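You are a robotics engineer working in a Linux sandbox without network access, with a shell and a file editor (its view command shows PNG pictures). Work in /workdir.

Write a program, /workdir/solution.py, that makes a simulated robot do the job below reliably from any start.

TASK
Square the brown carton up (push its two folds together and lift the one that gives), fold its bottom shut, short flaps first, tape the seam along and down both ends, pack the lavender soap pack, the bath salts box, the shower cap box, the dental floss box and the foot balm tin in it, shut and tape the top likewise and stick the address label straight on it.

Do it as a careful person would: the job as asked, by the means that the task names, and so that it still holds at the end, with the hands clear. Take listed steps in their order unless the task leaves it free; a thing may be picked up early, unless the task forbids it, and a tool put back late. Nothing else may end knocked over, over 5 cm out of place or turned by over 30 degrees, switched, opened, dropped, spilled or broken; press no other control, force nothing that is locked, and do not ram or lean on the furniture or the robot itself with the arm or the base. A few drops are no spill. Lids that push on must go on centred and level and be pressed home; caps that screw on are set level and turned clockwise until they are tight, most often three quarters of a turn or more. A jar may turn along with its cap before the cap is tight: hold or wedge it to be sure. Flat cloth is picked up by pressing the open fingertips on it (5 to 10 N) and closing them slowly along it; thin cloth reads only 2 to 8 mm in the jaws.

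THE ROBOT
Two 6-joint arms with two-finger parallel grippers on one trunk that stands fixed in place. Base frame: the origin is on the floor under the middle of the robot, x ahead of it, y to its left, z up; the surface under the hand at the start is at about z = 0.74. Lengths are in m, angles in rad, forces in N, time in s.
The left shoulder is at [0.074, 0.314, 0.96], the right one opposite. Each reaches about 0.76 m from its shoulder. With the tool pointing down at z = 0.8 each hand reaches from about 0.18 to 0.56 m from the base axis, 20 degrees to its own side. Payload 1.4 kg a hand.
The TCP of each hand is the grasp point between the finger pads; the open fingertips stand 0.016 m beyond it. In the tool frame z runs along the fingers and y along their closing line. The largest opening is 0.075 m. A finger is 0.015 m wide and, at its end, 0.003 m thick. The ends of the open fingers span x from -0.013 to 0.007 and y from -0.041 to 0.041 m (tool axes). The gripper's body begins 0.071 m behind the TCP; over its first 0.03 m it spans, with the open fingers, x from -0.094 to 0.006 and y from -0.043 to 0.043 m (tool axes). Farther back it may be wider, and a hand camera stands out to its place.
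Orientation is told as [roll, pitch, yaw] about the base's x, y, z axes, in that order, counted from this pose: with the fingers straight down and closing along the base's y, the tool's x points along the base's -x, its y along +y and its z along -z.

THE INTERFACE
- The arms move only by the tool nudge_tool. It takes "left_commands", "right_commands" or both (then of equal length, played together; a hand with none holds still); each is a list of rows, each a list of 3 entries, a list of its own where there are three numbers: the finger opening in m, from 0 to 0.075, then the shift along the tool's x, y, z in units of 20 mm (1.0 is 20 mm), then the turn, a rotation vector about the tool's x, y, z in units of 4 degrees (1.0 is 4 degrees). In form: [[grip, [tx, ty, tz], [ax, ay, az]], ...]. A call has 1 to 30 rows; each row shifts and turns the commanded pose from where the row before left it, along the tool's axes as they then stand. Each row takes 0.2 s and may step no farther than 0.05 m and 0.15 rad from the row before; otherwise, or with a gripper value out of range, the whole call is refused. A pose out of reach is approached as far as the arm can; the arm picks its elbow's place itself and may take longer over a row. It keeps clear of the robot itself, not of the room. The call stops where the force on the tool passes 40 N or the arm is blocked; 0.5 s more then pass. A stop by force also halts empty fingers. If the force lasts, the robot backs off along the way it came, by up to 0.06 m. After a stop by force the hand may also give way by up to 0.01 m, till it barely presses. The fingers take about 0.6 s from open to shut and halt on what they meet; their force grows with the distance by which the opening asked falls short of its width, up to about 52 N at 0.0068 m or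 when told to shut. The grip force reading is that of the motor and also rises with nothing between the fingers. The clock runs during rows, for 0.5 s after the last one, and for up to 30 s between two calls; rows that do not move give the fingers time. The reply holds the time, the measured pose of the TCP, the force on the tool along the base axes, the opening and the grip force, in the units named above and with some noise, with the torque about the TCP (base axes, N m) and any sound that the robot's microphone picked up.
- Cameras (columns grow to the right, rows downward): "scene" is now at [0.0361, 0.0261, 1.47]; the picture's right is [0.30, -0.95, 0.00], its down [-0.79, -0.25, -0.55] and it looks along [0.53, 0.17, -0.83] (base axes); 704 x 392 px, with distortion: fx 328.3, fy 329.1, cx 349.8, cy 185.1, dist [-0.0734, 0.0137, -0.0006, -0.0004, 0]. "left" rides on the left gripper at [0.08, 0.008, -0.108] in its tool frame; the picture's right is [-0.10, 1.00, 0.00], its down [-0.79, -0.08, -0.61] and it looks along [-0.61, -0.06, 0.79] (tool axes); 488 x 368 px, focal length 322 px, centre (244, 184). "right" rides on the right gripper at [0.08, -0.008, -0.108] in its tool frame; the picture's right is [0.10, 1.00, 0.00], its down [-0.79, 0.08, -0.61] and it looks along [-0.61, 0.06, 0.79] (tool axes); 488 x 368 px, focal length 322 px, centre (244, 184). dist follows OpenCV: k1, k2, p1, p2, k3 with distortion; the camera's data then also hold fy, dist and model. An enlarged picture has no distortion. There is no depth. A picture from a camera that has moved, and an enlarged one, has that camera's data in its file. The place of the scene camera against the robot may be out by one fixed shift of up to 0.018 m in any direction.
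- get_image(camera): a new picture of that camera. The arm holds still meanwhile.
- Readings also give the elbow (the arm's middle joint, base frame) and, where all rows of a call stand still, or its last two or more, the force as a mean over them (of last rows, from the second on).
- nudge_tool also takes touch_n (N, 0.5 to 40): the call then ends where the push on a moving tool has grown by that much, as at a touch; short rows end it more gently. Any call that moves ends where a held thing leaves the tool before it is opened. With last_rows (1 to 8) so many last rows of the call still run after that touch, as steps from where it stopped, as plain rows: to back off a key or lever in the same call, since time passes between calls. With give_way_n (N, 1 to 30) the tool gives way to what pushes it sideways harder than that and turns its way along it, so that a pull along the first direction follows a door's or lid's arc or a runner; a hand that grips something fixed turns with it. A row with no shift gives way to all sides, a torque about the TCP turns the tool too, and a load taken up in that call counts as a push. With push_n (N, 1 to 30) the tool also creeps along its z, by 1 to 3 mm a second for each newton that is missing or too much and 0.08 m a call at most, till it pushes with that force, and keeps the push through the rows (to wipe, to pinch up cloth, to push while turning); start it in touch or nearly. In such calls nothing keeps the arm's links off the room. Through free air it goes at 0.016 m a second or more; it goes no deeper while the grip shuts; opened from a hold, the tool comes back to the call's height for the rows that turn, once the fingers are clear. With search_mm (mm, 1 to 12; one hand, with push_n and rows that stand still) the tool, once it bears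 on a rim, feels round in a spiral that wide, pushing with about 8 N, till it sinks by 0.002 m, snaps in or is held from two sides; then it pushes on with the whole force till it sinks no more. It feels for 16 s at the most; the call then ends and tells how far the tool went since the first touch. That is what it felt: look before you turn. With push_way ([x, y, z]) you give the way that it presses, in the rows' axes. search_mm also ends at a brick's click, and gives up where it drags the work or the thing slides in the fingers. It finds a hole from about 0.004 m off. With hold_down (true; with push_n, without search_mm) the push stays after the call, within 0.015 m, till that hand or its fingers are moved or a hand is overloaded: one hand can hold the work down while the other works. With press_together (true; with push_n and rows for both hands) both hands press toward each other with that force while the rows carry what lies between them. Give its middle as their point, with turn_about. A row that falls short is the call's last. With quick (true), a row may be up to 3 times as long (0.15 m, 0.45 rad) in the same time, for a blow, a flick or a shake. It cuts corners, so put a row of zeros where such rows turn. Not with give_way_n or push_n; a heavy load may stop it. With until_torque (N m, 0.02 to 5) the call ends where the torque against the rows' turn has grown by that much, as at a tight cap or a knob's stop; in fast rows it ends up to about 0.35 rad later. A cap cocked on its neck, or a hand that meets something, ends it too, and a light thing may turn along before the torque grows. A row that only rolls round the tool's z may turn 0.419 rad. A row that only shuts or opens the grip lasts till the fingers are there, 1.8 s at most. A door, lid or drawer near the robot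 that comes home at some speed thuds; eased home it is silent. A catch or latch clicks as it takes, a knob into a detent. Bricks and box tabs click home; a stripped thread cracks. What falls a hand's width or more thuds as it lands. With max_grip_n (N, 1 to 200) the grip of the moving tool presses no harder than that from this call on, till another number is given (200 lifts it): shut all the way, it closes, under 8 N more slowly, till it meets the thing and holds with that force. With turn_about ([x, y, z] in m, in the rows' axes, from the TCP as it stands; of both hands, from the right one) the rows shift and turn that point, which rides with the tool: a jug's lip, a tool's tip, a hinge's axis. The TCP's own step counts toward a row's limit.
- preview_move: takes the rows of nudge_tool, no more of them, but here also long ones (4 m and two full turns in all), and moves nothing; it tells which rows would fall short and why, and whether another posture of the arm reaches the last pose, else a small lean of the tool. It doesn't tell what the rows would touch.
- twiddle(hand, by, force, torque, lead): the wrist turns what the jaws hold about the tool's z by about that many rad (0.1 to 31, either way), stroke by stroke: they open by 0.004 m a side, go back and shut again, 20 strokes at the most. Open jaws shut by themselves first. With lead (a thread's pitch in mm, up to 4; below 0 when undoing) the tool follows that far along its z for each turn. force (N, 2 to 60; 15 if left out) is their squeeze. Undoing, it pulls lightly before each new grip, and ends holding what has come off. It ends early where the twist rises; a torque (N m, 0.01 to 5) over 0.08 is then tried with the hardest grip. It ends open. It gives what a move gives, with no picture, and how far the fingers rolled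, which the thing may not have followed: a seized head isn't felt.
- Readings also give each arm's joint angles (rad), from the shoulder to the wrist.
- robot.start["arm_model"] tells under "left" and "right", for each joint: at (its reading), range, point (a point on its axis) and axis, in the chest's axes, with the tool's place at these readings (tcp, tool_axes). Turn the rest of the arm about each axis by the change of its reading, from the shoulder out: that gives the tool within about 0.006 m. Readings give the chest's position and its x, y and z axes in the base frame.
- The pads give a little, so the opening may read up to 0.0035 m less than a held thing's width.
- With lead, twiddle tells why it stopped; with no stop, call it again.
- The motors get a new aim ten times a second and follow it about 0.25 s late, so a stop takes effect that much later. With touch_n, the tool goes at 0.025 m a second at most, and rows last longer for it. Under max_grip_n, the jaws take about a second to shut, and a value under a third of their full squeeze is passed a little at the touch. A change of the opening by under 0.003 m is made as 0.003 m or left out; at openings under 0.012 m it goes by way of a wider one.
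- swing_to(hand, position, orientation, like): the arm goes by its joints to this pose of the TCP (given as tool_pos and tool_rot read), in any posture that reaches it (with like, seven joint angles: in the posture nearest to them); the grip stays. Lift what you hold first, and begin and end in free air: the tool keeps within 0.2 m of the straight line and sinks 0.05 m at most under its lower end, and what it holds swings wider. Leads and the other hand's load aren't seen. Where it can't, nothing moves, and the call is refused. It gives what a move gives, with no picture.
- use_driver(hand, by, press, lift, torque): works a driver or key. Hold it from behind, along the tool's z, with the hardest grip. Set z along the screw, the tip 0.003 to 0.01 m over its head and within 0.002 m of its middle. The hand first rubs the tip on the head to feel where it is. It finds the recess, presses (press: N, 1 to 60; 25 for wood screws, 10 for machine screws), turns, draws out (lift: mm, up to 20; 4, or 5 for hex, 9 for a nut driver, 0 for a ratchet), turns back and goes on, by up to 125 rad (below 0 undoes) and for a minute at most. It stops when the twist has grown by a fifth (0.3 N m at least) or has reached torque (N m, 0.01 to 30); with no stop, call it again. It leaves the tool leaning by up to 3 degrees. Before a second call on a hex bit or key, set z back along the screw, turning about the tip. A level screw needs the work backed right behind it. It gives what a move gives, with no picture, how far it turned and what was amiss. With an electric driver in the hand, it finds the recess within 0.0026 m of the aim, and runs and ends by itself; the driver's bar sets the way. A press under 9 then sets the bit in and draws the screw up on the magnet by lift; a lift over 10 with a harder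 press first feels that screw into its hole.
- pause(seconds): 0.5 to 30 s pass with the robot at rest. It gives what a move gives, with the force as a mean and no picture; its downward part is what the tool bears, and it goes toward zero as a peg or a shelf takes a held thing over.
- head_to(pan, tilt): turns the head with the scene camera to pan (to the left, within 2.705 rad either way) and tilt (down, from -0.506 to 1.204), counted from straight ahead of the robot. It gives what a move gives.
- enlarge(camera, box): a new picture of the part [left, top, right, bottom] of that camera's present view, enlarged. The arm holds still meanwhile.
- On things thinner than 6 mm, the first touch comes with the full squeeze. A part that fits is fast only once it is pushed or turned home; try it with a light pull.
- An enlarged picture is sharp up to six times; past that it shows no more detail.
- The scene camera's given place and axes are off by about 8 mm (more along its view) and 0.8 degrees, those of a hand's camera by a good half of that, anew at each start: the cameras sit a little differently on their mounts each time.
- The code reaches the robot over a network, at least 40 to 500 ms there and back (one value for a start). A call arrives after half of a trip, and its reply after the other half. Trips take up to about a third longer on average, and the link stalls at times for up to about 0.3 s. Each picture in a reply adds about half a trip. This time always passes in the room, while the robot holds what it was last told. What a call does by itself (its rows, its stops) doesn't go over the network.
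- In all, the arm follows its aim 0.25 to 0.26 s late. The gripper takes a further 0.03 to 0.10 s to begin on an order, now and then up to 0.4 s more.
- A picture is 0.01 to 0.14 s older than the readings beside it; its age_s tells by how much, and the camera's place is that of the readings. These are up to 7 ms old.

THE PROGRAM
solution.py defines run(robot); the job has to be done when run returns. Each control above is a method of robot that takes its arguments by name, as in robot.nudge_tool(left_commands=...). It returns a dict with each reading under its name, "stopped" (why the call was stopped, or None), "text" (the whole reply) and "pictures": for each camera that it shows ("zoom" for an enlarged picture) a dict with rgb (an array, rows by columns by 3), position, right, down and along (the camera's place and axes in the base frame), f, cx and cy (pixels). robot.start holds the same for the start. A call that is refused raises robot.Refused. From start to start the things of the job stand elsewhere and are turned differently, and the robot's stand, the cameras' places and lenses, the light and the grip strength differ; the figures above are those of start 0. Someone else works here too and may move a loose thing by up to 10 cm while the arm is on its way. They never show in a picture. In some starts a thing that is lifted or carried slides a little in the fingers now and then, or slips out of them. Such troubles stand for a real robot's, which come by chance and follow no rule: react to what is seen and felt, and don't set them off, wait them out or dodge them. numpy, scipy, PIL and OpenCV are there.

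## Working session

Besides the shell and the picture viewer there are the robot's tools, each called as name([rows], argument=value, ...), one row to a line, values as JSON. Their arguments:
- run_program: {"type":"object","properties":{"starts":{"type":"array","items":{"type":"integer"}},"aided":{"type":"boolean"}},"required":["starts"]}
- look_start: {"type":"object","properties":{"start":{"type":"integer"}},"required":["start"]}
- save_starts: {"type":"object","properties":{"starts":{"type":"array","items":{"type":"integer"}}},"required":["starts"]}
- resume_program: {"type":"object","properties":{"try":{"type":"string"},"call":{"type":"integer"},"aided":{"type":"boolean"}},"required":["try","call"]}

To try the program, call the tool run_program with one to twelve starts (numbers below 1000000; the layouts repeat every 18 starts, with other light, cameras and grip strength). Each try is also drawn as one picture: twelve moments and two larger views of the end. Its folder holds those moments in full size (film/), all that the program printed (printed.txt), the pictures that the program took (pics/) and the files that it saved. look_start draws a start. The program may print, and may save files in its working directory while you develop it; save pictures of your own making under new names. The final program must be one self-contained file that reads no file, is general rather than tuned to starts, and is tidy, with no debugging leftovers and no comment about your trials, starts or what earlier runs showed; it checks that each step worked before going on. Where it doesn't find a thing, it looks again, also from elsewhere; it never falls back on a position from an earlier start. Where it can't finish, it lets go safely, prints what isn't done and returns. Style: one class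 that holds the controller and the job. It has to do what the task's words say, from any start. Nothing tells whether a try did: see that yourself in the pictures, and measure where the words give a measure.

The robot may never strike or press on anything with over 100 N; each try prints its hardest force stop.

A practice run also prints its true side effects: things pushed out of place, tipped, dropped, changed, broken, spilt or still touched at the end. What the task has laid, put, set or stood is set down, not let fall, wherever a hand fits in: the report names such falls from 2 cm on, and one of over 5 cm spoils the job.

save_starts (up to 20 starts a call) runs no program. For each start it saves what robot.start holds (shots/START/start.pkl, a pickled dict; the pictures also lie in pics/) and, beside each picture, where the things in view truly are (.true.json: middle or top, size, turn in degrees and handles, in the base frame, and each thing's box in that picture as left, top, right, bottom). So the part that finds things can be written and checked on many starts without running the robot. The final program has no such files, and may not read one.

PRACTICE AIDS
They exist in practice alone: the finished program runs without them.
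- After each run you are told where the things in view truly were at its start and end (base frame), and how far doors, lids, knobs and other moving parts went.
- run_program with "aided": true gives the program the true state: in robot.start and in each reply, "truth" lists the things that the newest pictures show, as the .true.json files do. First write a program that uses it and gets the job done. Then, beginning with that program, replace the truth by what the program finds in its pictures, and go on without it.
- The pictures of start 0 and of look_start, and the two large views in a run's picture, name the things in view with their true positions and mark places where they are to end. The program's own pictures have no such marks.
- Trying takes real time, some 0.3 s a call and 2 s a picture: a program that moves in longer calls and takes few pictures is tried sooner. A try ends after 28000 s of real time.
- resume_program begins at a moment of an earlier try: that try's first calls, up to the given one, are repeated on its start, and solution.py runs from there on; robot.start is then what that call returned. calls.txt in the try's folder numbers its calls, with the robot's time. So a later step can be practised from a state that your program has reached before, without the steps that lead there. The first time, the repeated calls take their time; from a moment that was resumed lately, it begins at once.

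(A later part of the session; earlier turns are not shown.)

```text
truly, at the end (base frame, m): brown carton middle [0.373, -0.105, 0.792], turned 124.0 degrees; address label middle [0.412, -0.081, 0.845], turned -147.0 degrees; wall lamp plug middle [0.498, 0.612, 1.122], turned -90.0 degrees; blue tape gun middle [0.44, -0.413, 0.769], turned -6.0 degrees; brown carton front top flap middle [0.405, -0.084, 0.843], turned to 90.2 degrees (shut 90.0, open 0.0); brown carton left top flap middle [0.479, -0.124, 0.839], turned to 90.0 degrees (shut 90.0, open 0.0); brown carton left wall middle [0.5, -0.156, 0.792], turned to 90.7 degrees (shut 90.0, open 0.0); wall lamp cord middle [0.495, 0.546, 1.343]
truly, parts that move: brown carton left bottom flap turns from 90 (shut) to 0 (open) degrees: 0 at the start, -0.1 to 146.6 on the way, 89.7 at the end; brown carton left wall turns from 90 (shut) to 0 (open) degrees: 2 at the start, 2 to 135 on the way, 90.7 at the end; brown carton front bottom flap turns from 90 (shut) to 0 (open) degrees: 0 at the start, -10.6 to 90.3 on the way, 90 at the end; brown carton right bottom flap turns from 90 (shut) to 0 (open) degrees: -0 at the start, -0 to 148.9 on the way, 89.7 at the end; brown carton right wall turns from 90 (shut) to 0 (open) degrees: 2 at the start, 2 to 135 on the way, 90.7 at the end; brown carton back bottom flap turns from 90 (shut) to 0 (open) degrees: 0 at the start, -86.9 to 90.3 on the way, 90 at the end; brown carton left top flap turns from 90 (shut) to 0 (open) degrees: 0 at the start, -25.3 to 134.2 on the way, 90 at the end; brown carton back wall turns from 90 (shut) to 0 (open) degrees: 178 at the start, 45 to 178 on the way, 89.3 at the end
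The carton is packed, taped and labelled.

start 46: the program ran to its end; ended at 573 s after 245 calls; force stops 0; side effects: pc carton back bottom is still touched; picture: runs/110_start46/film.png
truly, at the start (base frame, m): brown carton middle [0.374, -0.124, 0.742], turned -95.0 degrees; lavender soap pack middle [0.397, 0.047, 0.754], turned 100.0 degrees; brown carton inside top [0.33, -0.12, 0.818], turned -95.0 degrees; bath salts box middle [0.299, 0.207, 0.759], turned -24.0 degrees; shower cap box middle [0.487, 0.109, 0.751], turned -96.0 degrees; dental floss box middle [0.452, 0.25, 0.75], turned 20.0 degrees; foot balm tin middle [0.406, 0.15, 0.752], turned 100.0 degrees; address label middle [0.603, -0.29, 0.815], turned -91.0 degrees; brown carton back wall middle [0.36, -0.273, 0.751], turned to 178.0 degrees (shut 90.0, open 0.0); brown carton back bottom flap middle [0.271, -0.265, 0.751], turned to 0.0 degrees (shut 90.0, open 0.0); brown carton front bottom flap middle [0.286, -0.115, 0.742], turned to 0.0 degrees (shut 90.0, open 0.0); brown carton left wall middle [0.377, -0.089, 0.748], turned to 2.0 degrees (shut 90.0, open 0.0); brown carton left bottom flap middle [0.293, -0.081, 0.748], turned to 0.0 degrees (shut 90.0, open 0.0); brown carton back top flap middle [0.448, -0.282, 0.751], turned to 0.0 degrees (shut 90.0, open 0.0); brown carton front top flap middle [0.462, -0.132, 0.742], turned to 0.0 degrees (shut 90.0, open 0.0); brown carton left top flap middle [0.462, -0.097, 0.748], turned to 0.0 degrees (shut 90.0, open 0.0)
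truly, at the end (base frame, m): brown carton middle [0.478, -0.039, 0.866], turned 168.0 degrees; lavender soap pack middle [0.401, 0.055, 0.754], turned 100.0 degrees; brown carton inside top [0.462, -0.114, 0.911], turned 168.0 degrees; bath salts box middle [0.299, 0.207, 0.759], turned -24.0 degrees; shower cap box middle [0.487, 0.109, 0.751], turned -96.0 degrees; dental floss box middle [0.452, 0.25, 0.75], turned 20.0 degrees; foot balm tin middle [0.406, 0.15, 0.752], turned 100.0 degrees; address label middle [0.603, -0.29, 0.815], turned -91.0 degrees; brown carton left bottom flap middle [0.531, -0.128, 0.912], turned to 91.1 degrees (shut 90.0, open 0.0); brown carton back bottom flap middle [0.446, -0.158, 0.94], turned to 53.3 degrees (shut 90.0, open 0.0); brown carton front bottom flap middle [0.471, -0.068, 0.941], turned to 51.3 degrees (shut 90.0, open 0.0); brown carton left wall middle [0.568, -0.137, 0.866], turned to 87.4 degrees (shut 90.0, open 0.0); brown carton back wall middle [0.439, -0.188, 0.866], turned to 92.6 degrees (shut 90.0, open 0.0); brown carton right bottom flap middle [0.386, -0.1, 0.914], turned to 89.1 degrees (shut 90.0, open 0.0); brown carton left top flap middle [0.568, -0.137, 0.782], turned to -0.5 degrees (shut 90.0, open 0.0); brown carton back top flap middle [0.439, -0.188, 0.778], turned to 0.7 degrees (shut 90.0, open 0.0)
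truly, parts that move: brown carton back wall turns from 90 (shut) to 0 (open) degrees: 178 at the start, 45 to 178 on the way, 92.6 at the end; brown carton back bottom flap turns from 90 (shut) to 0 (open) degrees: 0 at the start, -83 to 90.3 on the way, 53.3 at the end; brown carton front bottom flap turns from 90 (shut) to 0 (open) degrees: 0 at the start, -14.8 to 90.3 on the way, 51.3 at the end; brown carton left wall turns from 90 (shut) to 0 (open) degrees: 2 at the start, 2 to 135 on the way, 87.4 at the end; brown carton left bottom flap turns from 90 (shut) to 0 (open) degrees: 0 at the start, 0 to 151.9 on the way, 91.1 at the end; brown carton back top flap turns from 90 (shut) to 0 (open) degrees: 0 at the start, -1.5 to 1.7 on the way, 0.7 at the end; brown carton front top flap turns from 90 (shut) to 0 (open) degrees: 0 at the start, 0 to 9 on the way, 0.5 at the end; brown carton left top flap turns from 90 (shut) to 0 (open) degrees: 0 at the start, -0.5 to 0 on the way, -0.5 at the end
? step 6 the arm was stopped: stopped in row 5 (right hand): the held thing left the tool; the commanded pose is now the measured one tape:2240 travel:938 play:769
? step 6 the flap is not between the fingers tape:2232 arrange:1771 drag:1870 take_flap:1804
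? step 6 the flap is not between the fingers tape:2232 arrange:1771 drag:1870 take_flap:1804
? step 6 the flap is not between the fingers tape:2232 arrange:1771 drag:1870 take_flap:1804

start 53: the program ran to its end; ended at 1880 s after 904 calls; force stops 0; side effects: none; picture: runs/110_start53/film.png
truly, at the start (base frame, m): brown carton middle [0.325, -0.104, 0.742], turned -97.0 degrees; lavender soap pack middle [0.288, 0.191, 0.754], turned -162.0 degrees; brown carton inside top [0.281, -0.099, 0.818], turned -97.0 degrees; bath salts box middle [0.364, 0.092, 0.759], turned -103.0 degrees; shower cap box middle [0.446, 0.114, 0.751], turned -127.0 degrees; dental floss box middle [0.268, 0.339, 0.75], turned 151.0 degrees; foot balm tin middle [0.399, 0.204, 0.752], turned -50.0 degrees; address label middle [0.574, -0.249, 0.815], turned -71.0 degrees; brown carton left wall middle [0.329, -0.07, 0.748], turned to 2.0 degrees (shut 90.0, open 0.0); brown carton left bottom flap middle [0.245, -0.06, 0.748], turned to 0.0 degrees (shut 90.0, open 0.0); brown carton front bottom flap middle [0.237, -0.094, 0.742], turned to 0.0 degrees (shut 90.0, open 0.0); brown carton back wall middle [0.308, -0.253, 0.751], turned to 178.0 degrees (shut 90.0, open 0.0); brown carton back bottom flap middle [0.22, -0.243, 0.751], turned to 0.0 degrees (shut 90.0, open 0.0); brown carton left top flap middle [0.414, -0.079, 0.748], turned to 0.0 degrees (shut 90.0, open 0.0); brown carton front top flap middle [0.414, -0.115, 0.742], turned to 0.0 degrees (shut 90.0, open 0.0); brown carton back top flap middle [0.396, -0.264, 0.751], turned to 0.0 degrees (shut 90.0, open 0.0)
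truly, at the end (base frame, m): brown carton middle [0.508, 0.073, 0.792], turned -30.0 degrees; address label middle [0.459, -0.023, 0.845], turned -119.0 degrees; blue tape gun middle [0.41, -0.469, 0.769], turned 7.0 degrees
truly, parts that move: brown carton left wall turns from 90 (shut) to 0 (open) degrees: 2 at the start, 2 to 135 on the way, 90.7 at the end; brown carton left bottom flap turns from 90 (shut) to 0 (open) degrees: 0 at the start, -0.8 to 157.8 on the way, 89.7 at the end; brown carton front bottom flap turns from 90 (shut) to 0 (open) degrees: 0 at the start, -12.1 to 90.5 on the way, 90 at the end; brown carton back wall turns from 90 (shut) to 0 (open) degrees: 178 at the start, 45 to 178 on the way, 89.3 at the end; brown carton back bottom flap turns from 90 (shut) to 0 (open) degrees: 0 at the start, -83.5 to 90.4 on the way, 90 at the end; brown carton left top flap turns from 90 (shut) to 0 (open) degrees: 0 at the start, -23.6 to 134.3 on the way, 90 at the end; brown carton front top flap turns from 90 (shut) to 0 (open) degrees: 0 at the start, -2.9 to 90.3 on the way, 90.3 at the end; brown carton back top flap turns from 90 (shut) to 0 (open) degrees: 0 at the start, -1.2 to 90.3 on the way, 90.3 at the end
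?said right hand out of reach, approached as far as the arm can: row 2 (row 2: the arm would meet the robot's body;  raise_flap:1453 square_up:1589
? step 2 there is no room to square the carton up square_up:1591 plan_squaring:1534 demand:865
?said right hand out of reach, approached as far as the arm can: row 2 (row 2: the arm would meet the robot's body;  raise_flap:1453 square_up:1589
? step 6 the tape does not cover the seam tape:2247
?said right hand out of reach, approached as far as the arm can: row 1 (row 1: the arm can't take that pose from thi grip:782 release:2078 lay:2089
?desync right [76, 28, -37, 20, 59, 53]
? step 8 the arm was stopped: stopped in row 6 (left hand): the held thing left the tool; the commanded pose is now the measured one pack:2398 take:2066 move:786 follow:779
? step 16 the arm was stopped: stopped in row 6 (right hand): the held thing left the tool; the commanded pose is now the measured one tape:2237 take:2066 move:786 follow:779
The carton is packed, taped and labelled.
```

```bash
cd /workdir; cat lg.sh; W=190 X='^seen\|^\[ ' ./lg.sh 110_start46 5 7 | head -70
```

```text
#!/bin/bash
# lg.sh RUN[_startN] [from-step [to-step]] : log
f=$(ls -d /workdir/runs/$1* | head -1)/log.txt; sed -n "/^# ${2:-1} /,/^# ${3:-99} /p" $f | sed 's/0, 0, 0, 0\]/]/; s/ front \[.*//; s/, /,/g; s/  */ /g' | grep -v '^$' | grep -v "${X:-^flap\|^seen}" | cut -c1-${W:-200}
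# 5 folding the back flap of the bottom t=337 cpu=30
!here [ 0.566 -0.641 70.965 76.572] [-13]
!there [ 0.352 -0.13 85.97 -1. -0.437 74.605 80.626] [6]
!drag 1 [8] left 0 [ 0. 1. -0.57] [352,-130,86] [0]
!glance left [-1,0,-2] [-1,0,0,0] [10,78]
!ripple 45(241) 88(16) -70(0) 93(129)
flap l[-2,-42,86]F[0,0,0]w2.5 r[-299,22,135]F[0,0,1]w23.6 BBF=-38.5 C[438,-167,867]y73t90 FBF=44.9 
!survey [351,-132,866] [85,87] [45,92,-38,93,] [97]
!ripple 45(240) 86(37) -38(279) 94(24)
!survey [351,-132,866] [85,87] [45,86,-38,93,] [96]
!ripple 45(238) 86(37) -38(281) 94(24)
!here [-0.619 -0.521 73.792 80.813] [6]
!glance left [2,-3,0] [-1,0,-1,0] [6,103]
!ripple 43(24) 82(0) -40(2) 89(6)
flap l[91,106,88]F[-1,-1,0]w2.5 r[-295,76,136]F[0,0,2]w23.6 BBF=-38 C[438,-147,866]y85t90 FBF=45.5 
flap l[93,27,51]F[3,1,3]w2.5 r[-295,76,136]F[0,0,2]w23.6 BBF=80.4 C[438,-146,866]y85t90 FBF=45.5 
peak l[93,27,51]F[3,1,3]w2.5 r[-295,76,136]F[0,0,2]w23.6 BBF=80.4 C[438,-146,866]y85t90 FBF=45.5 
!survey [350,-133,866] [85,88] [46,86,45,93,] [97]
!ripple 45(238) 76(4) 45(37) 66(4)
!survey [350,-133,866] [85,88] [45,86,45,93,] [97]
!ripple 45(247) 76(4) 45(37) 61(4)
# 6 taping the bottom t=406 cpu=44
!here [ 95.922 90.061 0.023 85.844 33.056 22.706 -0.05 17.078 0.001 -33.757 35.624 175.333] [-97]
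!there [ 0.43 -0.151 150.26 91.879 84.973 0.042 87.811 35.357 34.602 -0.067 44.701 -0.081 -55.767 54.04 143.071] [9]
!drag 1 [-2] right 0 [-0.08 1. -0.57] [430,-151,150] [0]
!glance right [-1,-3,-1] [-1,0,1,0] [11,87]
!ripple 45(163) -70(0) 35(4) 89(3)
flap l[542,151,133]F[0,0,0]w23.6 r[-82,-44,87]F[0,-1,-1]w2.5 BBF=45.3 C[440,-148,869]y85t91 FBF=46 
!survey [424,-147,866] [150,87] [45,86,44,93,] [96]
!ripple 46(206) 89(8) 46(100) 93(7)
!survey [425,-147,866] [150,87] [45,86,45,93,] [95]
!ripple 46(200) 88(8) 44(100) 94(9)
!here [ 92.272 92.42 0.029 89.575 36.789 37.613 -0.077 27.567 -0.054 -55.031 50.705 109.128] [10]
!canturn [6]
found gun r [425,-633,-129] [-6,7,0] 32
!glance left [0,-3,-2] [-1,0,-1,0] [8,93]
!ripple 45(97) 87(14) 45(116) 91(96)
MOVED brown carton [2,4,0,0,0] press_shut:2211 tape:2238
!survey [425,-144,866] [150,87] [90,86,90,91,] [101]
shut l[84,3,50]F[2,-1,16]w34.7 r[-229,387,-46]F[0,1,-1]w21.9 C[478,-84,866]y149t90 
!open [(18077,0),(4940,0)]
MOVED brown carton [2,-4,0,0,0] travel:938 tape:2240
? step 6 the arm was stopped: stopped in row 5 (right hand): the held thing left the tool; the commanded pose is now the measured one tape:2240 travel:938 play:769
MOVED brown carton [-17,1] let_go:2540
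~ [3,1,-4,3,5,1]~~ [0,0,-2,2,0,0]!survey [412,-137,866] [150,87] [51,86,51,91,] [95]
!ripple 52(172) 84(6) 52(85) 90(6)
!survey [412,-137,866] [150,87] [52,86,51,91,] [95]
!ripple 52(174) 84(6) 52(85) 90(6)
found gun s [438,-578,-126] [-9,5,1] 31
!here [ 93.072 86.793 0.037 86.986 37.28 38. -0.074 23.214 -0.058 -70.927 28.641 100.914] [-5]
!there [ 0.429 -0.158 151.141 90.576 93.311 0.015 85.61 25.141 34.92 -0.056 42.2 -0.076 -57.559 53.777 117.019] [10]
!drag 1 [-5] right 0 [ -0.08 1. -13.29] [429,-158,151] [0]
!glance right [5,-1,4] [-1,0,0,0] [9,75]
!ripple 51(95) -70(0) 59(3) 80(4)
MOVED brown carton [0,5,0,2,0] grip:782 take_flap:1803 drag:1870
flap l[420,-400,138]F[0,1,4]w56.5 r[-83,-38,87]F[0,1,1]w0.0 BBF=51.3 C[468,-55,866]y158t90 FBF=51.4 
? step 6 the flap is not between the fingers tape:2232 arrange:1771 drag:1870 take_flap:1804
MOVED brown carton [-1,-9,0,-2,0] grip:782 release:2078 let_go:2537
MOVED brown carton [5,-11,0,-3,0] let_go:2540
!survey [423,-137,866] [153,87] [50,86,50,91,] [96]
!ripple 52(151) 85(8) 52(104) 91(7)
!survey [424,-137,866] [153,87] [51,86,51,91,] [95]
!ripple 52(155) 87(8) 52(100) 99(6)
!here [ 91.486 91.13 0.027 89.036 37.476 32.247 -0.08 24.106 -0.075 -73. 31.044 117.645] [-3]
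!there [ 0.427 -0.154 149.592 92.945 68.13 0.021 85.378 38. 38. -0.077 47.737 -0.081 -59.239 50.059 131.793] [12]
!drag 1 [-5] right 0 [ -0.08 1. -13.29] [427,-154,150] [0]
!glance right [5,-2,5] [-1,0,0,0] [11,71]
!ripple 52(108) -70(0) 62(3) 80(4)
MOVED brown carton [0,4,0,1,0] grip:782 take_flap:1803 drag:1870
flap l[409,-417,138]F[1,1,4]w74.5 r[-82,-39,88]F[0,0,1]w0.0 BBF=51.3 C[476,-53,866]y161t90 FBF=51.3 
```

View /workdir/runs/110_start41/film.png

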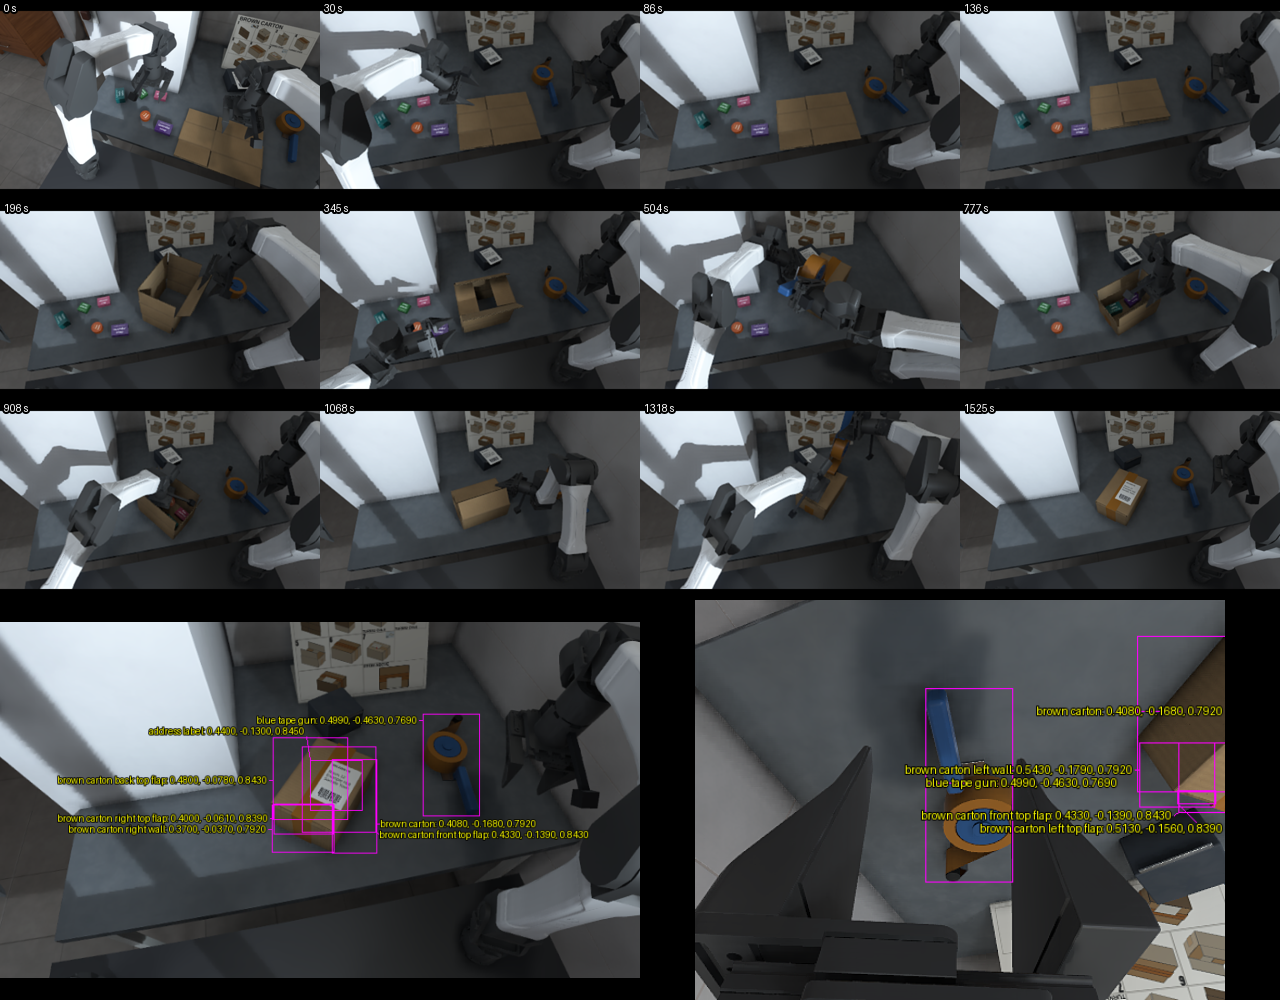

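```bash
cd /workdir; export W=170 X='^seen\|^\[ \|^!ripple'; ./lg.sh 110_start37 2 3 | head -60; ./lg.sh 110_start37 5 6 | head -14; echo; ./lg.sh 110_start40 6 7 | head -16; ./lg.sh 110_start36 5 6 | head -10
```

```text
# 2 squaring the carton up t=96 cpu=6
found carton s [522,-209,-85] [-2,-3,0] 8
!survey [521,-207,746] [-85,2] [0,0,0,0,] [99]
!pinch [-9] [1,25,31,99]
!glance right [-1,0,-1] [0,0,0,-1] [5,100]
pinch l[-650,257,223]F[0,3,0]w75.0 r[64,-3,101]F[0,20,-4]w65.4 C[518,-132,746]y-86t2 
roll l[-650,257,223]F[0,3,0]w75.0 r[65,15,87]F[0,20,-3]w56.8 C[518,-132,746]y-86t2 
!survey [520,-207,746] [-86,2] [0,0,-10,0,] [95]
? step 2 the back flap has not come up square_up:1589 raise_flap:1472
found carton s [521,-210,-86] [-2,-3,0] 8
!survey [521,-207,746] [-86,2] [0,0,0,0,] [99]
!pinch [-10] [1,27,32,99]
!glance right [-1,0,-1] [0,0,0,-1] [6,99]
pinch l[-648,257,232]F[0,3,0]w75.0 r[65,-3,99]F[0,19,-4]w68.2 C[519,-133,746]y-87t2 
roll l[-648,257,232]F[0,3,0]w75.0 r[65,19,87]F[0,19,-4]w68.0 BBF=-30.1 C[519,-133,746]y-87t2 
!survey [521,-208,746] [-87,2] [0,0,-10,0,] [99]
up l[-645,257,242]F[0,3,0]w75.0 r[197,253,282]F[0,-1,0]w75.0 BBF=-9.2 C[519,-133,742]y-87t0 
!plan [-24,78,390,-202,428,-141] [1,1] [26,50,21,-147,54,76,-14,-3,18,-4] [16]
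flap l[-645,257,242]F[0,3,0]w75.0 r[99,50,104]F[1,3,3]w2.7 BBF=-22.4 C[527,-132,757]y-87t6 
? step 2 the arm was stopped: stopped in row 7 (right hand): the held thing left the tool; the commanded pose is now the measured one square_up:1601 follow:779 play:769
found carton s [524,-211,-87] [-1,-4,1] 7
!survey [523,-208,746] [-88,2] [0,0,0,0,] [96]
!pinch [-3] [1,20,33,100]
!glance right [-2,-1,2] [-1,0,-1,0] [9,91]
pinch l[-641,257,254]F[0,0,0]w75.0 r[71,-6,102]F[0,19,-4]w66.2 C[523,-134,747]y-90t3 
roll l[-641,258,254]F[0,0,0]w75.0 r[72,17,90]F[0,19,-3]w66.1 BBF=-31.6 C[523,-134,746]y-90t2 
!survey [522,-210,746] [-90,2] [0,0,-11,0,] [99]
up l[-633,258,276]F[0,1,0]w75.0 r[210,253,273]F[0,-1,0]w75.0 BBF=-10 C[523,-134,742]y-90t0 
!plan [-32,87,398,-127,386,-102] [1,1] [30,50,18,-141,67,78,-27,-11,14,18] [15]
flap l[-633,258,276]F[0,0,0]w75.0 r[108,55,100]F[1,4,2]w2.4 BBF=-25 C[531,-133,756]y-89t6 
? step 2 the arm was stopped: stopped in row 8 (right hand): the held thing left the tool; the commanded pose is now the measured one square_up:1601 follow:779 play:769
found carton s [527,-210,-88] [-1,-3,1] 8
!survey [527,-207,746] [-90,2] [0,0,0,0,] [94]
!pinch [-5] [1,19,33,101]
!glance right [-2,-2,2] [0,0,-1,0] [10,91]
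pinch l[-634,258,275]F[0,0,0]w75.0 r[70,-6,102]F[0,20,-4]w65.9 C[528,-133,747]y-91t3 
roll l[-634,258,275]F[0,0,0]w75.0 r[70,17,90]F[0,20,-4]w65.8 BBF=-32.5 C[528,-133,746]y-91t2 
!survey [525,-209,746] [-91,2] [0,0,-11,0,] [99]
up l[-626,258,293]F[0,0,0]w75.0 r[217,253,271]F[0,-1,0]w74.9 BBF=-11.5 C[528,-133,742]y-91t0 
!plan [-38,86,443,-156,425,-75] [1,1] [30,48,8,-148,59,78,10,-45,19,35] [19]
flap l[-626,258,293]F[0,0,0]w75.0 r[114,56,93]F[1,4,2]w2.9 BBF=-29.7 C[535,-130,754]y-89t6 
bent l[-626,258,293]F[0,0,0]w75.0 r[112,62,78]F[0,5,-2]w3.7 BBF=-67.7 C[529,-129,746]y-91t2 
!survey [443,-160,852] [-149,2] [0,0,-41,0,] [100,100]
tilt l[14,-7,166]F[0,0,0]w45.0 r[108,52,100]F[0,0,-1]w2.4 BBF=-43 C[508,-117,851]y-149t59 
!grip right [-33,-4,7] [-1,28]
flap l[11,-4,101]F[0,0,0]w2.6 r[108,53,100]F[0,0,-1]w2.4 BBF=-42.7 C[508,-117,852]y-149t59 
138 l[148,-72,91]F[-3,-2,-4]w2.7 r[-23,67,120]F[3,2,-1]w2.4 BBF=-32.1 C[367,-20,869]y180t79 FBF=-5.7 LW=135 RW=135 
98 l[90,-89,102]F[0,0,0]w2.7 r[22,102,130]F[0,1,4]w2.4 BBF=-23.8 C[384,-20,866]y-148t85 FBF=-14.3 RW=97.1 
!survey [418,-69,866] [-152,94] [-1,0,-29,0,] [96]
!survey [418,-69,866] [-152,94] [-1,1,-29,0,] [97]
# 3 folding the short flaps of the bottom t=312 cpu=20
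# 5 folding the back flap of the bottom t=485 cpu=53
!here [-0.406 0.85 64.445 82. ] [-43]
!there [ 0.468 -0.111 -172.123 -0.308 -0.805 71.624 80.999] [4]
!drag 1 [7] right 0 [-0.05 1. 63. ] [468,-111,-172] [0]
~ [1,-1,0,-2,1,4]~~ [0,0,0,-1,1,2]!glance right [0,3,2] [1,0,-3,0] [18,69]
flap l[-543,-154,136]F[0,0,2]w23.7 r[-56,-43,94]F[2,0,2]w0.0 BBF=-38.7 C[248,-116,861]y-102t77 FBF=79.5 LBF=94.4 RBF=93.3 
? step 5 the flap is not between the fingers crease:1707 arrange:1771 drag:1870 take_flap:1804
MOVED brown carton [29,-10,6,-5,12] let_go:2540
MOVED brown carton [14,-91,0,12,0] travel:938 park:1340 let_go:2541
!survey [373,-135,866] [-95,87] [45,94,-31,95,] [18]
!survey [373,-142,866] [-95,88] [45,94,-31,95,] [19]
?look again 0.008195484313369406
!survey [366,-224,866] [-95,90] [45,94,-32,95,] [99]
!survey [366,-224,866] [-95,90] [45,94,-33,95,] [99]

# 6 taping the bottom t=394 cpu=35
!here [ 95.812 88.113 0.015 88.555 23.84 26.54 -0.048 20.983 0.03 -11.722 45.195 130.599] [-80]
!there [ 0.482 -0.13 149.001 86.412 83.391 0.013 87.284 38. 24.834 -0.073 36.623 -0.057 -55.006 55. 102.853] [11]
!drag 1 [-1] left 2 [-0.08 -1. 63. ] [482,-130,149] [0]
!glance left [1,-3,2] [-1,0,0,0] [9,62]
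flap l[84,43,83]F[0,0,0]w2.7 r[-322,183,137]F[0,0,2]w23.5 BBF=46.5 C[508,-91,866]y92t90 FBF=45.9 LBF=94.8 
MOVED brown carton [44,28,0,-47,2] travel:938 park:1340 look_over:1352
MOVED lavender soap pack [-2,24,0,19,0] travel:938 park:1340 look_over:1352
!survey [489,-109,866] [156,87] [46,81,46,95,] [12]
!survey [487,-109,866] [157,88] [46,81,46,95,] [11]
?look again 0.008552752678864748
!survey [491,-55,866] [101,87] [46,81,45,95,] [97]
!survey [491,-55,866] [101,87] [47,81,45,95,] [97]
!here [94.275 92.697 0.05 87.948 25.359 22.104 -0.046 18.948 -0.082 27.897 35.768 96.633] [-70]
!there [ 0.479 -0.123 147.24 90.787 75.072 0.013 73.89 30.568 33.784 -0.078 48.876 -0.079 -62.506 51.409 160.06 ] [9]
!drag 1 [-4] right 0 [ 0. 1. 12.14] [479,-123,147] [0]
# 5 folding the back flap of the bottom t=352 cpu=33
!here [ 0.804 -0.56 65.339 82. ] [-47]
!there [ 0.52 -0.037 -114.12 -0.863 -0.803 75.634 80.49 ] [5]
!drag 1 [8,8] left 0 [ 0. -1. 63.] [442,-71,270] [520,-37,-114] [0]
!glance left [-2,-1,1] [2,0,0,0] [15,100]
flap l[-4,-45,85]F[0,0,1]w2.8 r[308,-246,133]F[0,0,-1]w61.6 BBF=-39.9 C[374,-85,867]y-81t90 FBF=44.9 
!survey [446,-72,866] [-89,87] [45,91,-40,88,] [99]
!survey [446,-72,866] [-89,87] [43,91,-39,88,] [99]
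!here [ 1. -0.232 66.279 82. ] [-63]
!there [ 0.52 -0.039 -111.962 -0.874 -0.737 75.747 80.942] [5]
```

```bash
cd /workdir; cat src/d_square.py
```

```text
    # ---------------------------------------------------------------- squaring the carton up

    def panels(self):
        return [] if self.carton is None else placed(self.carton, carton_panels(self.shear, self.flaps))

    def under_hinge(self):
        """The table under the middle of the flat carton's back flap's hinge: y away from its edge, z up."""
        middle = place(self.carton @ flap_frame(FLAT, BACK, 0))
        return flat_pose(*middle[:2], yaw_of(self.carton))

    def slide(self, goal, period, top, reach):
        """Both hands press on the carton's top, within a reach of its middle, and slide it as near as can be to a goal."""
        start, (middle, half) = (*self.carton[:2, 3], yaw_of(self.carton)), self.hull()
        foot = inv(flat_pose(*start))
        walls = placed(foot, self.panels()[:4])

        def ways(counts, x, y, turn, bow_x, bow_y, *presses):
            keys = [start, start, ((start[0] + x) / 2 + bow_x, (start[1] + y) / 2 + bow_y, start[2] + turn / 2),
                    (x, y, start[2] + turn)]
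            feet = flat_pose(*glide(keys, counts))
            return feet, {hand: feet @ moved(along, across, top) @ leaning(*lean)
                          for hand, (along, across, *lean) in zip(HANDS, (presses[:5], presses[5:]))}

        def rating(x, y, turn, *choice):
            feet, poses = ways((2, 2, 2), x, y, turn, *choice)
            feet = joined(feet, feet[:, -1:])
            poses = {hand: raised(joined(way, way[:, -1:]), vec(0.04, 0, 0, 0, 0, 0, 0.04)) for hand, way in poses.items()}
            options = dict(push=-SLIDING * Z, opening=0, more=placed(feet, walls[:4 * (top > 0.05)]))
            room = np.min([self.rate('left', poses['left'], other=inverse('right', poses['right'])[0], **options),
                           self.rate('right', poses['right'], other=False, **options),
                           self.berth(feet[:, 2:-1] @ foot @ self.carton @ middle, half) + 0.01], 0)
            miss = (np.hypot(x - goal[0], y - goal[1]) + 0.002 * np.abs(wrap(start[2] + turn - goal[2], period))
                    + 0.2 * np.hypot(*choice[:2]))
            narrow = np.maximum(1.4 * reach[0] - np.abs(choice[2] - choice[7]), 0)
            return np.minimum(room, 0.012) - (0.05 * miss + 0.05 * narrow + 2e-5 * (choice[5] + choice[10]))[:, 0]

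        press = [(-reach[0], reach[0]), (-reach[1], reach[1]), (-180, 180), (0, 35), (-180, 180)]
        near = vec(*goal[:2], wrap(goal[2] - start[2], period), 0, 0)[:, None] + np.outer((0.08, 0.1, 25, 0.08, 0.08), (-1, 1))
        choice, rate = self.search(rating, list(near) + press * 2, 0.005)
        print('!slide', np.round(choice, 2), r1([rate]))
        self.demand(rate + 0.01, 'slide the carton')
        feet, poses = ways((1, 9, 9), *choice)
        for hand in HANDS:
            self.travel(hand, raised(poses[hand][0], 0.04), 0)
        self.play({hand: self.steps(hand, raised(poses[hand][0], vec(0.025, 0.012, 0.004, 0))) for hand in HANDS})
        pushes = {hand: SLIDING * (0.3 * unit(np.diff(place(way), axis=0, prepend=place(way[:1]) + Z)) - Z)
                  for hand, way in poses.items()}
        self.play({hand: self.steps(hand, joined(way, way[-1], way[-1]), push=np.r_[pushes[hand], [-SLIDING * Z] * 2])
                   for hand, way in poses.items()})
        self.play({hand: self.steps(hand, raised(poses[hand][-1], vec(0, 0.015, 0.04))) for hand in HANDS})
        self.carton = feet[-1] @ foot @ self.carton

    def find_flat(self):
        self.park(*HANDS)
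        self.things['carton'] = self.carton
        self.find('carton')
        self.survey([self.scene_picture(place(self.carton), 0.24)])

    def raise_flap(self):
        """Pinches the back flap between a fingertip at its hinge and one at its edge, and bends it up."""
        def contact(side, opening):
            return vec(0.003, -np.sign(side) * opening / 2, TIP)

        def pinch(along, side, skew, roll, opening=0.071):
            rolled = self.under_hinge() @ moved(0, 0, 0.008) @ spun(-X, roll) @ moved(along, -0.0052, 0.0036 - 0.04 * along)
            tool = spun(X, 7) @ leaning(90 + 90 * np.sign(side), skew)
            return rolled @ tool @ pose(Z * TIP - contact(side, opening))

        def rating(along, side, skew, roll):
            room = self.rate('right', pinch(along, side, skew, roll * vec(0, 0.5, 1)), push=-PINCH_PRESS * Z, opening=OPEN)
            return np.minimum(room, 0.006) * 1e4 + (roll + 8 * np.sign(side) - 0.3 * np.abs(skew - wish))[:, 0]

        wish = self.random.uniform(10, 30) if self.failures else 25
        (along, side, skew, roll), rate = self.search(rating, [(-0.01, 0.055), (-1, 1), (0, 30), (25, 60)])
        print('!pinch', r1([along]), r1([side, skew, roll, rate], 1))
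        press = np.r_[-PINCH_PRESS * Z, contact(side, 0.071)]
        self.travel('right', raised(pinch(along, side, skew, 0, OPEN), 0.025), OPEN)
        self.glance('right')
        for _ in range(5):
            start = pinch(along, side, skew, 0, OPEN)
            self.follow('right', raised(start, vec(0.018, 0.011, 0.006, 0.003, 0.001, 0)), OPEN)
            self.move('right', start, push=np.r_[-PINCH_PRESS * Z, contact(side, OPEN)])
            self.follow('right', [pinch(along, side, skew, 0)] * 3, 0.056, press, max_grip_n=PINCH_GRIP)
            width = self.state['right_grip_width']
            self.rep('pinch',0)
            if 0.0645 < width < 0.0735:
                break
            self.follow('right', raised(start, vec(0, 0, 0.01, 0.02)), OPEN)
            self.carton = pose((0.069 - width if width > 0.059 else -0.009) * self.under_hinge()[:3, 1]) @ self.carton
        else:
            raise Trouble('the fingers do not find the edge of the flap')
        self.play({'right': [step for angle in np.r_[np.linspace(3, roll, int(roll / 3)), [roll] * 10] for step in
                             self.steps('right', [pinch(along, side, skew, angle)],
                                        push=np.r_[press, -self.under_hinge()[:3, 0] * angle / 150])]})
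        self.rep('roll',0)
        self.move('right', self.aimed('right'), opening=OPEN, max_grip_n=200)
        self.move('right', raised(pinch(along, side, skew, 0.6 * roll, OPEN), 0.035))
        self.park('right')
        self.flaps = np.array([[0, 0, -rest_after(roll - 3), 0], [0] * 4])
        if not self.read_flaps(self.confirm(), 13)[BACK]:
            raise Trouble('the back flap has not come up')
        self.flaps *= np.arange(4) == BACK

    def scoop(self, along, side, skew, lean):
        """The tool at the raised back flap for a given opening, and the depth to which it takes the flap."""
        rest = -self.flaps[UPPER, BACK] * DEG
        edge = vec(-FLAP * np.cos(rest) - 0.002, 0.0087 + FLAP * np.sin(rest))
        lowest = 0.0105 + 0.008 * np.abs(np.sin(skew * DEG))
        depth = np.minimum((edge[1] - lowest) / np.cos(lean * DEG), 0.03)
        frame = self.under_hinge() @ moved(-along, *edge) @ spun(X, lean)

        def tool(opening, short=0.0, above=0.0):
            return frame @ moved(0, opening / 2 - short, above - depth) @ leaning(90 + 90 * np.sign(side), skew)

        return tool, depth

    def holds(self, values, grips):
        """The carton's frame and the hands' poses for values of (x, y, yaw, tilt, lift, shear, front, back flap)."""
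        carton, shear = standing(*values[:5]), values[5]
        return carton, {hand: carton @ flap_frame(shear, wall, values[6 + wall // 2]) @ grips[hand]
                        for hand, wall in (('left', FRONT), ('right', BACK))}

    def plan_squaring(self):
        """Chooses the two grips and the way of the carton from lying flat to standing, bent well past square."""
        lying_at = [*place(self.carton)[:2], yaw_of(self.carton), 0, 0, FLAT, 0]

        def layout(along, side, skew, lean, left_along, left_side, left_skew, x, y, yaw, tilt, peak, turn, more, splay,
                   end_x, end_y, back):
            tool, depth = self.scoop(along, side, skew, lean)
            grips = {'right': flap_grip(along, depth, -side, skew),
                     'left': flap_grip(left_along, 0.026, left_side, left_skew)}
            keys = [lying_at + [lean - 90], lying_at + [-peak], lying_at + [-rest_after(peak)],
                    [x, y, yaw, tilt, 0, FLAT, 0, -rest_after(peak)],
                    [(2 * x + end_x) / 3, (2 * y + end_y) / 3, yaw + turn, 90, 0.015, 50, -splay, -splay],
                    [end_x, end_y, yaw + turn + more, 90, 0.015, OVERBEND, -splay, -splay],
                    [end_x, end_y, yaw + turn + more + back, 90, 0.01, 90, -splay, -splay]]
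            return tool, grips, keys

        def rating(*choice):
            tool, grips, keys = layout(*choice)
            values = glide(keys, (1, 1, 3, 2, 2, 1))
            carton, poses = self.holds(values, grips)
            flaps = placed(carton, carton_panels(values[5], [[values[6], 0, values[7], 0], [0] * 4])[4:8])
            left, right, away = poses['left'][:, 4:], inverse('right', poses['right'][:, 4:])[0], moved(0, 0, -0.05)
            return np.min([
                self.rate('right', tool(0.05, 0.009, vec(0, 0.045)), opening=0.05, other=False),
                self.rate('right', poses['right'], (), opening=0, other=False, more=flaps[:2] + flaps[3:]),
                self.rate('left', left, (), opening=0, other=right, more=[(T[:, 4:], half) for T, half in flaps[1:]]),
                self.rate('left', left[:, :1] @ away, (), opening=0.045, other=right[:, :1],
                          more=[(T[:, 4:5], half) for T, half in flaps[1:]]),
                *(inverse(hand, poses[hand][:, -1] @ away)[1] / 10 for hand in HANDS),
                self.free_space(carton_points(carton[:, 2:], values[5][:, 2:])) - 0.01,
                self.on_table(carton_points(carton[:, -1:], 90.0)).min((-1, -2)) - 0.005], 0)

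        self.opening['right'] = 0
        y, least_lean = self.carton[1, 3], max(20, 57 + self.flaps[UPPER, BACK])
        choice, rate = self.search(rating, [(-0.085, -0.02), (-1, 1), (-30, 30), (least_lean, 60),
                                            (0.045, 0.09), (-1, 1), (-25, 25), (0.3, 0.5), (y - 0.12, y + 0.12),
                                            (-150, -40), (40, 70), (70, 90), (-70, 20), (-110, 0), (0, 20),
                                            (0.32, 0.52), (-0.2, 0.1), (-30, 60)], 0.014)
        self.opening['right'] = OPEN
        print('!plan', r1(choice[[0, 4, 7, 8, 15, 16]]), r1(choice[[1, 5]] > 0, 1), r1(choice[[2, 3, 6, 9, 10, 11, 12, 13, 14, 17]], 1), r1([rate]))
        self.demand(rate, 'square the carton up')
        return layout(*choice)

    def shear_now(self, grips):
        """The shear that follows from where the two hands hold the front and the back flap."""
        front, back = (self.tool(hand) @ inv(grips[hand]) for hand in HANDS)
        across, along = place(back) - place(front), unit(front[:3, 0] - back[:3, 0])
        return np.arctan2(np.linalg.norm(np.cross(across, along)), across @ along) / DEG

    def carry(self, values, grips, effort=0.0):
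        """Both hands carry the carton through values (see holds) and shear it with an effort in N."""
        carton, poses = self.holds(values, grips)
        way = (carton @ spun(Z, values[5]))[:, :3, 1] * np.reshape(effort, (-1, 1))
        steps = {hand: [self.steps(hand, [T], push=np.r_[-SIDE[hand] * force + 0.5 * Z, 0, 0, FLAP - 0.01])[0]
                        for T, force in zip(poses[hand], way)] for hand in HANDS}
        self.carton = carton[-1]
        self.play(steps)

    def grip_seen(self, hand, wall):
        """How a hand holds an upper flap, by the carton's surveyed pose."""
        T = inv(self.carton @ flap_frame(self.shear, wall, self.flaps[UPPER, wall])) @ self.tool(hand)
        side, (along, _, height) = np.sign(T[0, 0]), apply(T, Z * TIP)
        skew = np.arctan2(-side * T[0, 2], -T[2, 2]) / DEG
        print('!grip', hand, r1([along, _, FLAP - height]), r1([side, skew], 1))
        return flap_grip(along, FLAP - height, side, skew)

    def join_in(self, grips):
        """The left hand takes the front flap of the carton that the right one holds up."""
        def goal():
            return self.carton @ flap_frame(FLAT, FRONT, 0) @ grips['left']

        self.travel('left', goal() @ moved(0, 0, -0.065), 0.045)
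        for _ in range(3):
            pictures = [self.scene_picture(place(self.carton), 0.24), self.hand_picture('left')]
            shares = self.survey(pictures, (0.01,) * 3, (4, 4, 3), 0, [[0, 0, 5, 0], [0] * 4], (30, 20, 12, 6, 3, 3))
            self.rep('tilt',0)
            if min(shares) > 0.4:
                grips['right'] = self.grip_seen('right', BACK)
                self.follow('left', goal() @ moved(0, 0, np.linspace(-0.045, 0, 7)))
                self.grip('left', 0)
                if self.has_flap('left'):
                    return
                self.grip('left', 0.045)
                self.move('left', goal() @ moved(0, 0, -0.065), 0.012)
        raise Trouble('the left hand does not get the front flap')

    def square_up(self):
        """Raises the back flap, lifts the carton by it, and opens it with both hands till it stays square."""
        self.shear, self.flaps = FLAT, np.zeros((2, 4))
        self.find_flat()
        for _ in range(2):
            x, y, _ = place(self.under_hinge())
            if not (0.35 < x < 0.49 and -0.3 < y < -0.05 and -118 < yaw_of(self.carton) < -68):
                self.slide((0.45, -0.1, -90), 360, 0.007, (0.16, 0.04))
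                self.find_flat()
        self.raise_flap()
        self.rep('up',0)
        tool, grips, keys = self.plan_squaring()
        self.travel('right', tool(0.05, 0.009, 0.045), 0.05)
        self.follow('right', tool(0.05, *glide([(0.009, 0.045), (0.009, 0), (0, 0)], (6, 3))))
        self.play({'right': [self.steps('right', [tool(opening)], opening)[0] for opening in (0.042, 0.034, 0.026)]})
        self.move('right', tool(0.018), opening=0)
        self.move('right', self.holds(glide([keys[0]] * 2, [1]), grips)[1]['right'][0], 0.008)
        self.check_flap('right')
        _, poses = self.holds(glide(keys[:3], (6, 6)), grips)
        hinge, shares = place(inv(grips['right']) @ moved(grips['right'][0, 3], 0, 0)), vec(5, 7, 9, 10, 10, 10, 8, 6, 4, 2, 1, 0)
        pushes = np.array([np.r_[-0.8 * share * Z, hinge, -0.04 * share * self.carton[:3, 0]] for share in shares])
        self.follow('right', poses['right'][:6], push=pushes[:6])
        self.robot.pause(seconds=4)
        self.rep('bent',0.24)
        self.follow('right', poses['right'][6:], push=pushes[6:])
        carton, poses = self.holds(glide(keys[2:4], [16]), grips)
        self.follow('right', poses['right'], push=np.r_[0.5 * Z, 0, 0, 0.06])
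        self.carton, self.flaps[UPPER, BACK] = carton[-1], keys[3][7]
        try:
            self.join_in(grips)
        except Trouble:
            self.park('left')
            self.follow('right', poses['right'][::-1], push=np.r_[0.5 * Z, 0, 0, 0.06])
            self.carton = lying(*keys[0][:3])
            raise
        self.carry(glide(keys[3:5], [12]), grips, np.linspace(1, 2.5, 12))
        self.carry(glide(keys[4:6], [16]), grips, np.linspace(2.5, 4.5, 16))
        self.robot.pause(seconds=10)
        self.rep(round(self.shear_now(grips)))
        down = keys[6][:4] + [-0.004] + keys[6][5:]
        self.carry(glide(keys[5:] + [down], (14, 3)), grips, np.r_[np.linspace(4, 0, 8), [0] * 9])
        self.rep(round(self.shear_now(grips)),0)
        self.play({hand: self.steps(hand, joined(*[self.aimed(hand)] * 3), 0.04) for hand in HANDS})
        self.play({hand: self.steps(hand, self.aimed(hand) @ moved(0, 0, np.linspace(-0.01, -0.05, 5))) for hand in HANDS})
        self.carton, self.shear = standing(*down[:3]), 90.0
        self.flaps[UPPER] = (-5, 0, -28, 0)
        self.look_over((3, 2, 8, 2), 8)
```

```bash
cd /workdir; grep "!taped" runs/110_*/log.txt | sed 's/runs.110_//; s/.log.txt:!taped//; s/, /,/g'; grep -h "!pinch" runs/110_*/log.txt | tr '\n' ' '; echo; grep -h "!hold" runs/110_*/log.txt | sed 's/.*] //' | tr '\n' ' '; echo; W=900 X='^seen\|^!ripple\|^!survey' ./lg.sh 110_start41 16 17 | head -12
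```

```text
start14 [24,24,24,24,25,25,25,25,25,25,25,25,25,25,25,25,24,25,25,20,10]
start14 [24,24,24,24,24,24,24,24,24,24,23,24,24,24,23,24,24,24,24,23,24]
start15 [24,25,25,25,25,25,25,25,25,25,25,25,25,25,25,25,25,25,25,25,25]
start15 [23,24,24,24,24,24,24,24,25,25,25,25,25,25,25,25,25,25,25,25,25]
start2 [25,26,25,25,25,25,25,25,25,25,26,26,26,26,27,26,26,26,26,23,10]
start2 [23,23,23,23,24,24,24,24,25,25,24,25,25,25,24,25,25,25,25,25,25]
start36 [25,25,25,25,25,25,25,25,26,25,25,26,26,26,26,25,26,25,25,25,26]
start36 [24,24,24,24,25,25,25,25,25,25,26,26,25,26,25,24,25,26,24,26,25]
start37 [25,24,25,25,25,26,25,25,25,25,25,25,25,25,25,25,25,25,25,25,25]
start37 [24,24,24,25,25,24,24,25,25,25,25,24,25,25,25,25,24,25,24,25,24]
start39 [24,25,25,25,25,25,25,25,25,25,25,25,25,25,25,25,25,25,25,25,26]
start39 [24,24,24,24,24,24,25,25,24,25,25,25,25,25,25,25,25,24,25,24,24]
start40 [25,25,25,25,25,26,25,26,26,26,26,27,26,26,26,25,26,26,26,25,26]
start40 [22,23,23,24,24,24,25,25,25,25,25,26,26,26,26,26,26,26,26,26,26]
start41 [24,24,25,24,25,25,25,24,24,25,25,24,24,24,25,25,24,25,24,24,25]
start41 [24,24,24,24,23,23,24,24,24,24,24,24,24,23,24,24,24,24,24,24,24]
start43 [25,25,25,25,25,25,25,26,25,25,25,25,25,26,25,26,26,25,26,26,26]
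start43 [23,24,23,24,24,24,24,24,24,24,24,24,24,24,24,24,24,24,23,23,23]
start53 [10,10,10,10,10,10,10,10,10,10,10,10,10,10,10,10,21,24,24,24,24]
start53 [24,24,24,24,24,25,24,24,24,24,24,24,24,24,24,24,25,24,24,24,24]
start53 [19,20,21,22,22,23,24,23,24,25,24,25,25,25,25,25,25,25,25,25,26]
start9 [24,24,24,25,24,25,25,24,25,24,25,25,24,24,24,24,23,24,24,23,24]
start9 [24,24,25,24,24,24,24,24,24,24,23,23,24,23,24,23,23,24,24,24,23]
!pinch [-10] [1, 25, 42, 110] !pinch [51] [0, 30, 56, 123] !pinch [-5] [1, 30, 55, 122] !pinch [54] [1, 30, 56, 123] !pinch [-9] [1, 25, 31, 99] !pinch [-10] [1, 27, 32, 99] !pinch [-3] [1, 20, 33, 100] !pinch [-5] [1, 19, 33, 101] !pinch [-10] [1, 25, 47, 115] !pinch [7] [1, 26, 49, 117] !pinch [-10] [0, 25, 50, 118] !pinch [-8] [1, 30, 55, 121] !pinch [-8] [0, 25, 50, 118] !pinch [44] [-1, 30, 53, 49] !pinch [46] [-1, 30, 50, 93] !pinch [-10] [1, 25, 55, 123] 
[11] [14] [12] [14] [12] [1] [11] [10] [3] [13] [3] [8] 
# 16 taping the top t=1085 cpu=153
!here [93.838 89.085 0.04 60. 22. 29.502 -0.05 37.166 -0.082 20.248 33.921 77.084] [-48]
!there [ 0.451 -0.211 -46.556 95.578 74.26 0.029 85.869 31.032 34.71 -0.073 36.017 -0.07 -60.644 51.134 127.629] [12]
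!drag 1 [5] left 0 [-0.08 -1. 63. ] [451,-211,-47] [0]
!glance left [-1,-3,2] [2,0,0,0] [14,72]
flap l[-79,-46,85]F[1,0,0]w2.6 r[297,-201,209]F[0,0,1]w23.6 BTF=44.7 C[344,-102,792]y100t90 FTF=39.8 LTF=86.9 
!here [ 86.624 71.758 0.048 73.687 24.638 37.342 -0.063 35.272 -0.073 -66.582 42.646 182.651] [12]
found gun r [387,-527,20] [-30,-8,-2] 24
!glance left [1,-1,-1] [-1,0,-2,1] [15,97]
shut l[-77,-4,46]F[-3,0,18]w35.0 r[192,-292,30]F[1,1,-2]w21.8 C[409,-256,792]y133t90 
!open [(6292,0),(16976,15)]
[ 140 0 -51 t 3 2 6 ][ 130 -1 -51 t 2 3 6 ][ 128 0 -51 t 1 3 7 ][ 127 0 -50 t 1 3 8 ][ 126 0 -50 t 1 3 7 ][ 124 0 -51 t 1 3 7 ][ 124 -1 -43 t 0 3 8 ][ 125 -1 -35 t 0 3 9 ][ 125 -1 -27 t 0 4 9 ][ 126 1 -18 t 0 4 10 ][ 125 0 -17 t 0 4 8 ][ 126 -1 -14 t 0 4 9 ][ 127 0 -8 t 0 4 10 ][ 127 0 -4 t 0 4 10 ][ 127 0 -1 t 0 4 10 ][ 127 0 4 t 0 4 10 ][ 123 1 11 t 0 4 10 ][ 113 3 18 t 0 4 8 ][ 93 -2 19 t 0 2 8 ][ 87 2 18 t 30 3 8 ][ 87 4 18 t 31 2 6 ][ 88 3 18 t 30 -1 4 ][ 89 3 18 t 26 -2 3 ][ 86 1 18 t 19 -4 2 ][ 76 -3 18 t 11 -5 2 ][ 65 -3 18 t 4 -3 1 ]hold l[-76,52,49]F[0,0,12]w40.2 r[39,21,249]F[2,2,5]w21.8 C[408,-257,792]y134t90 FTF=53.3 
```

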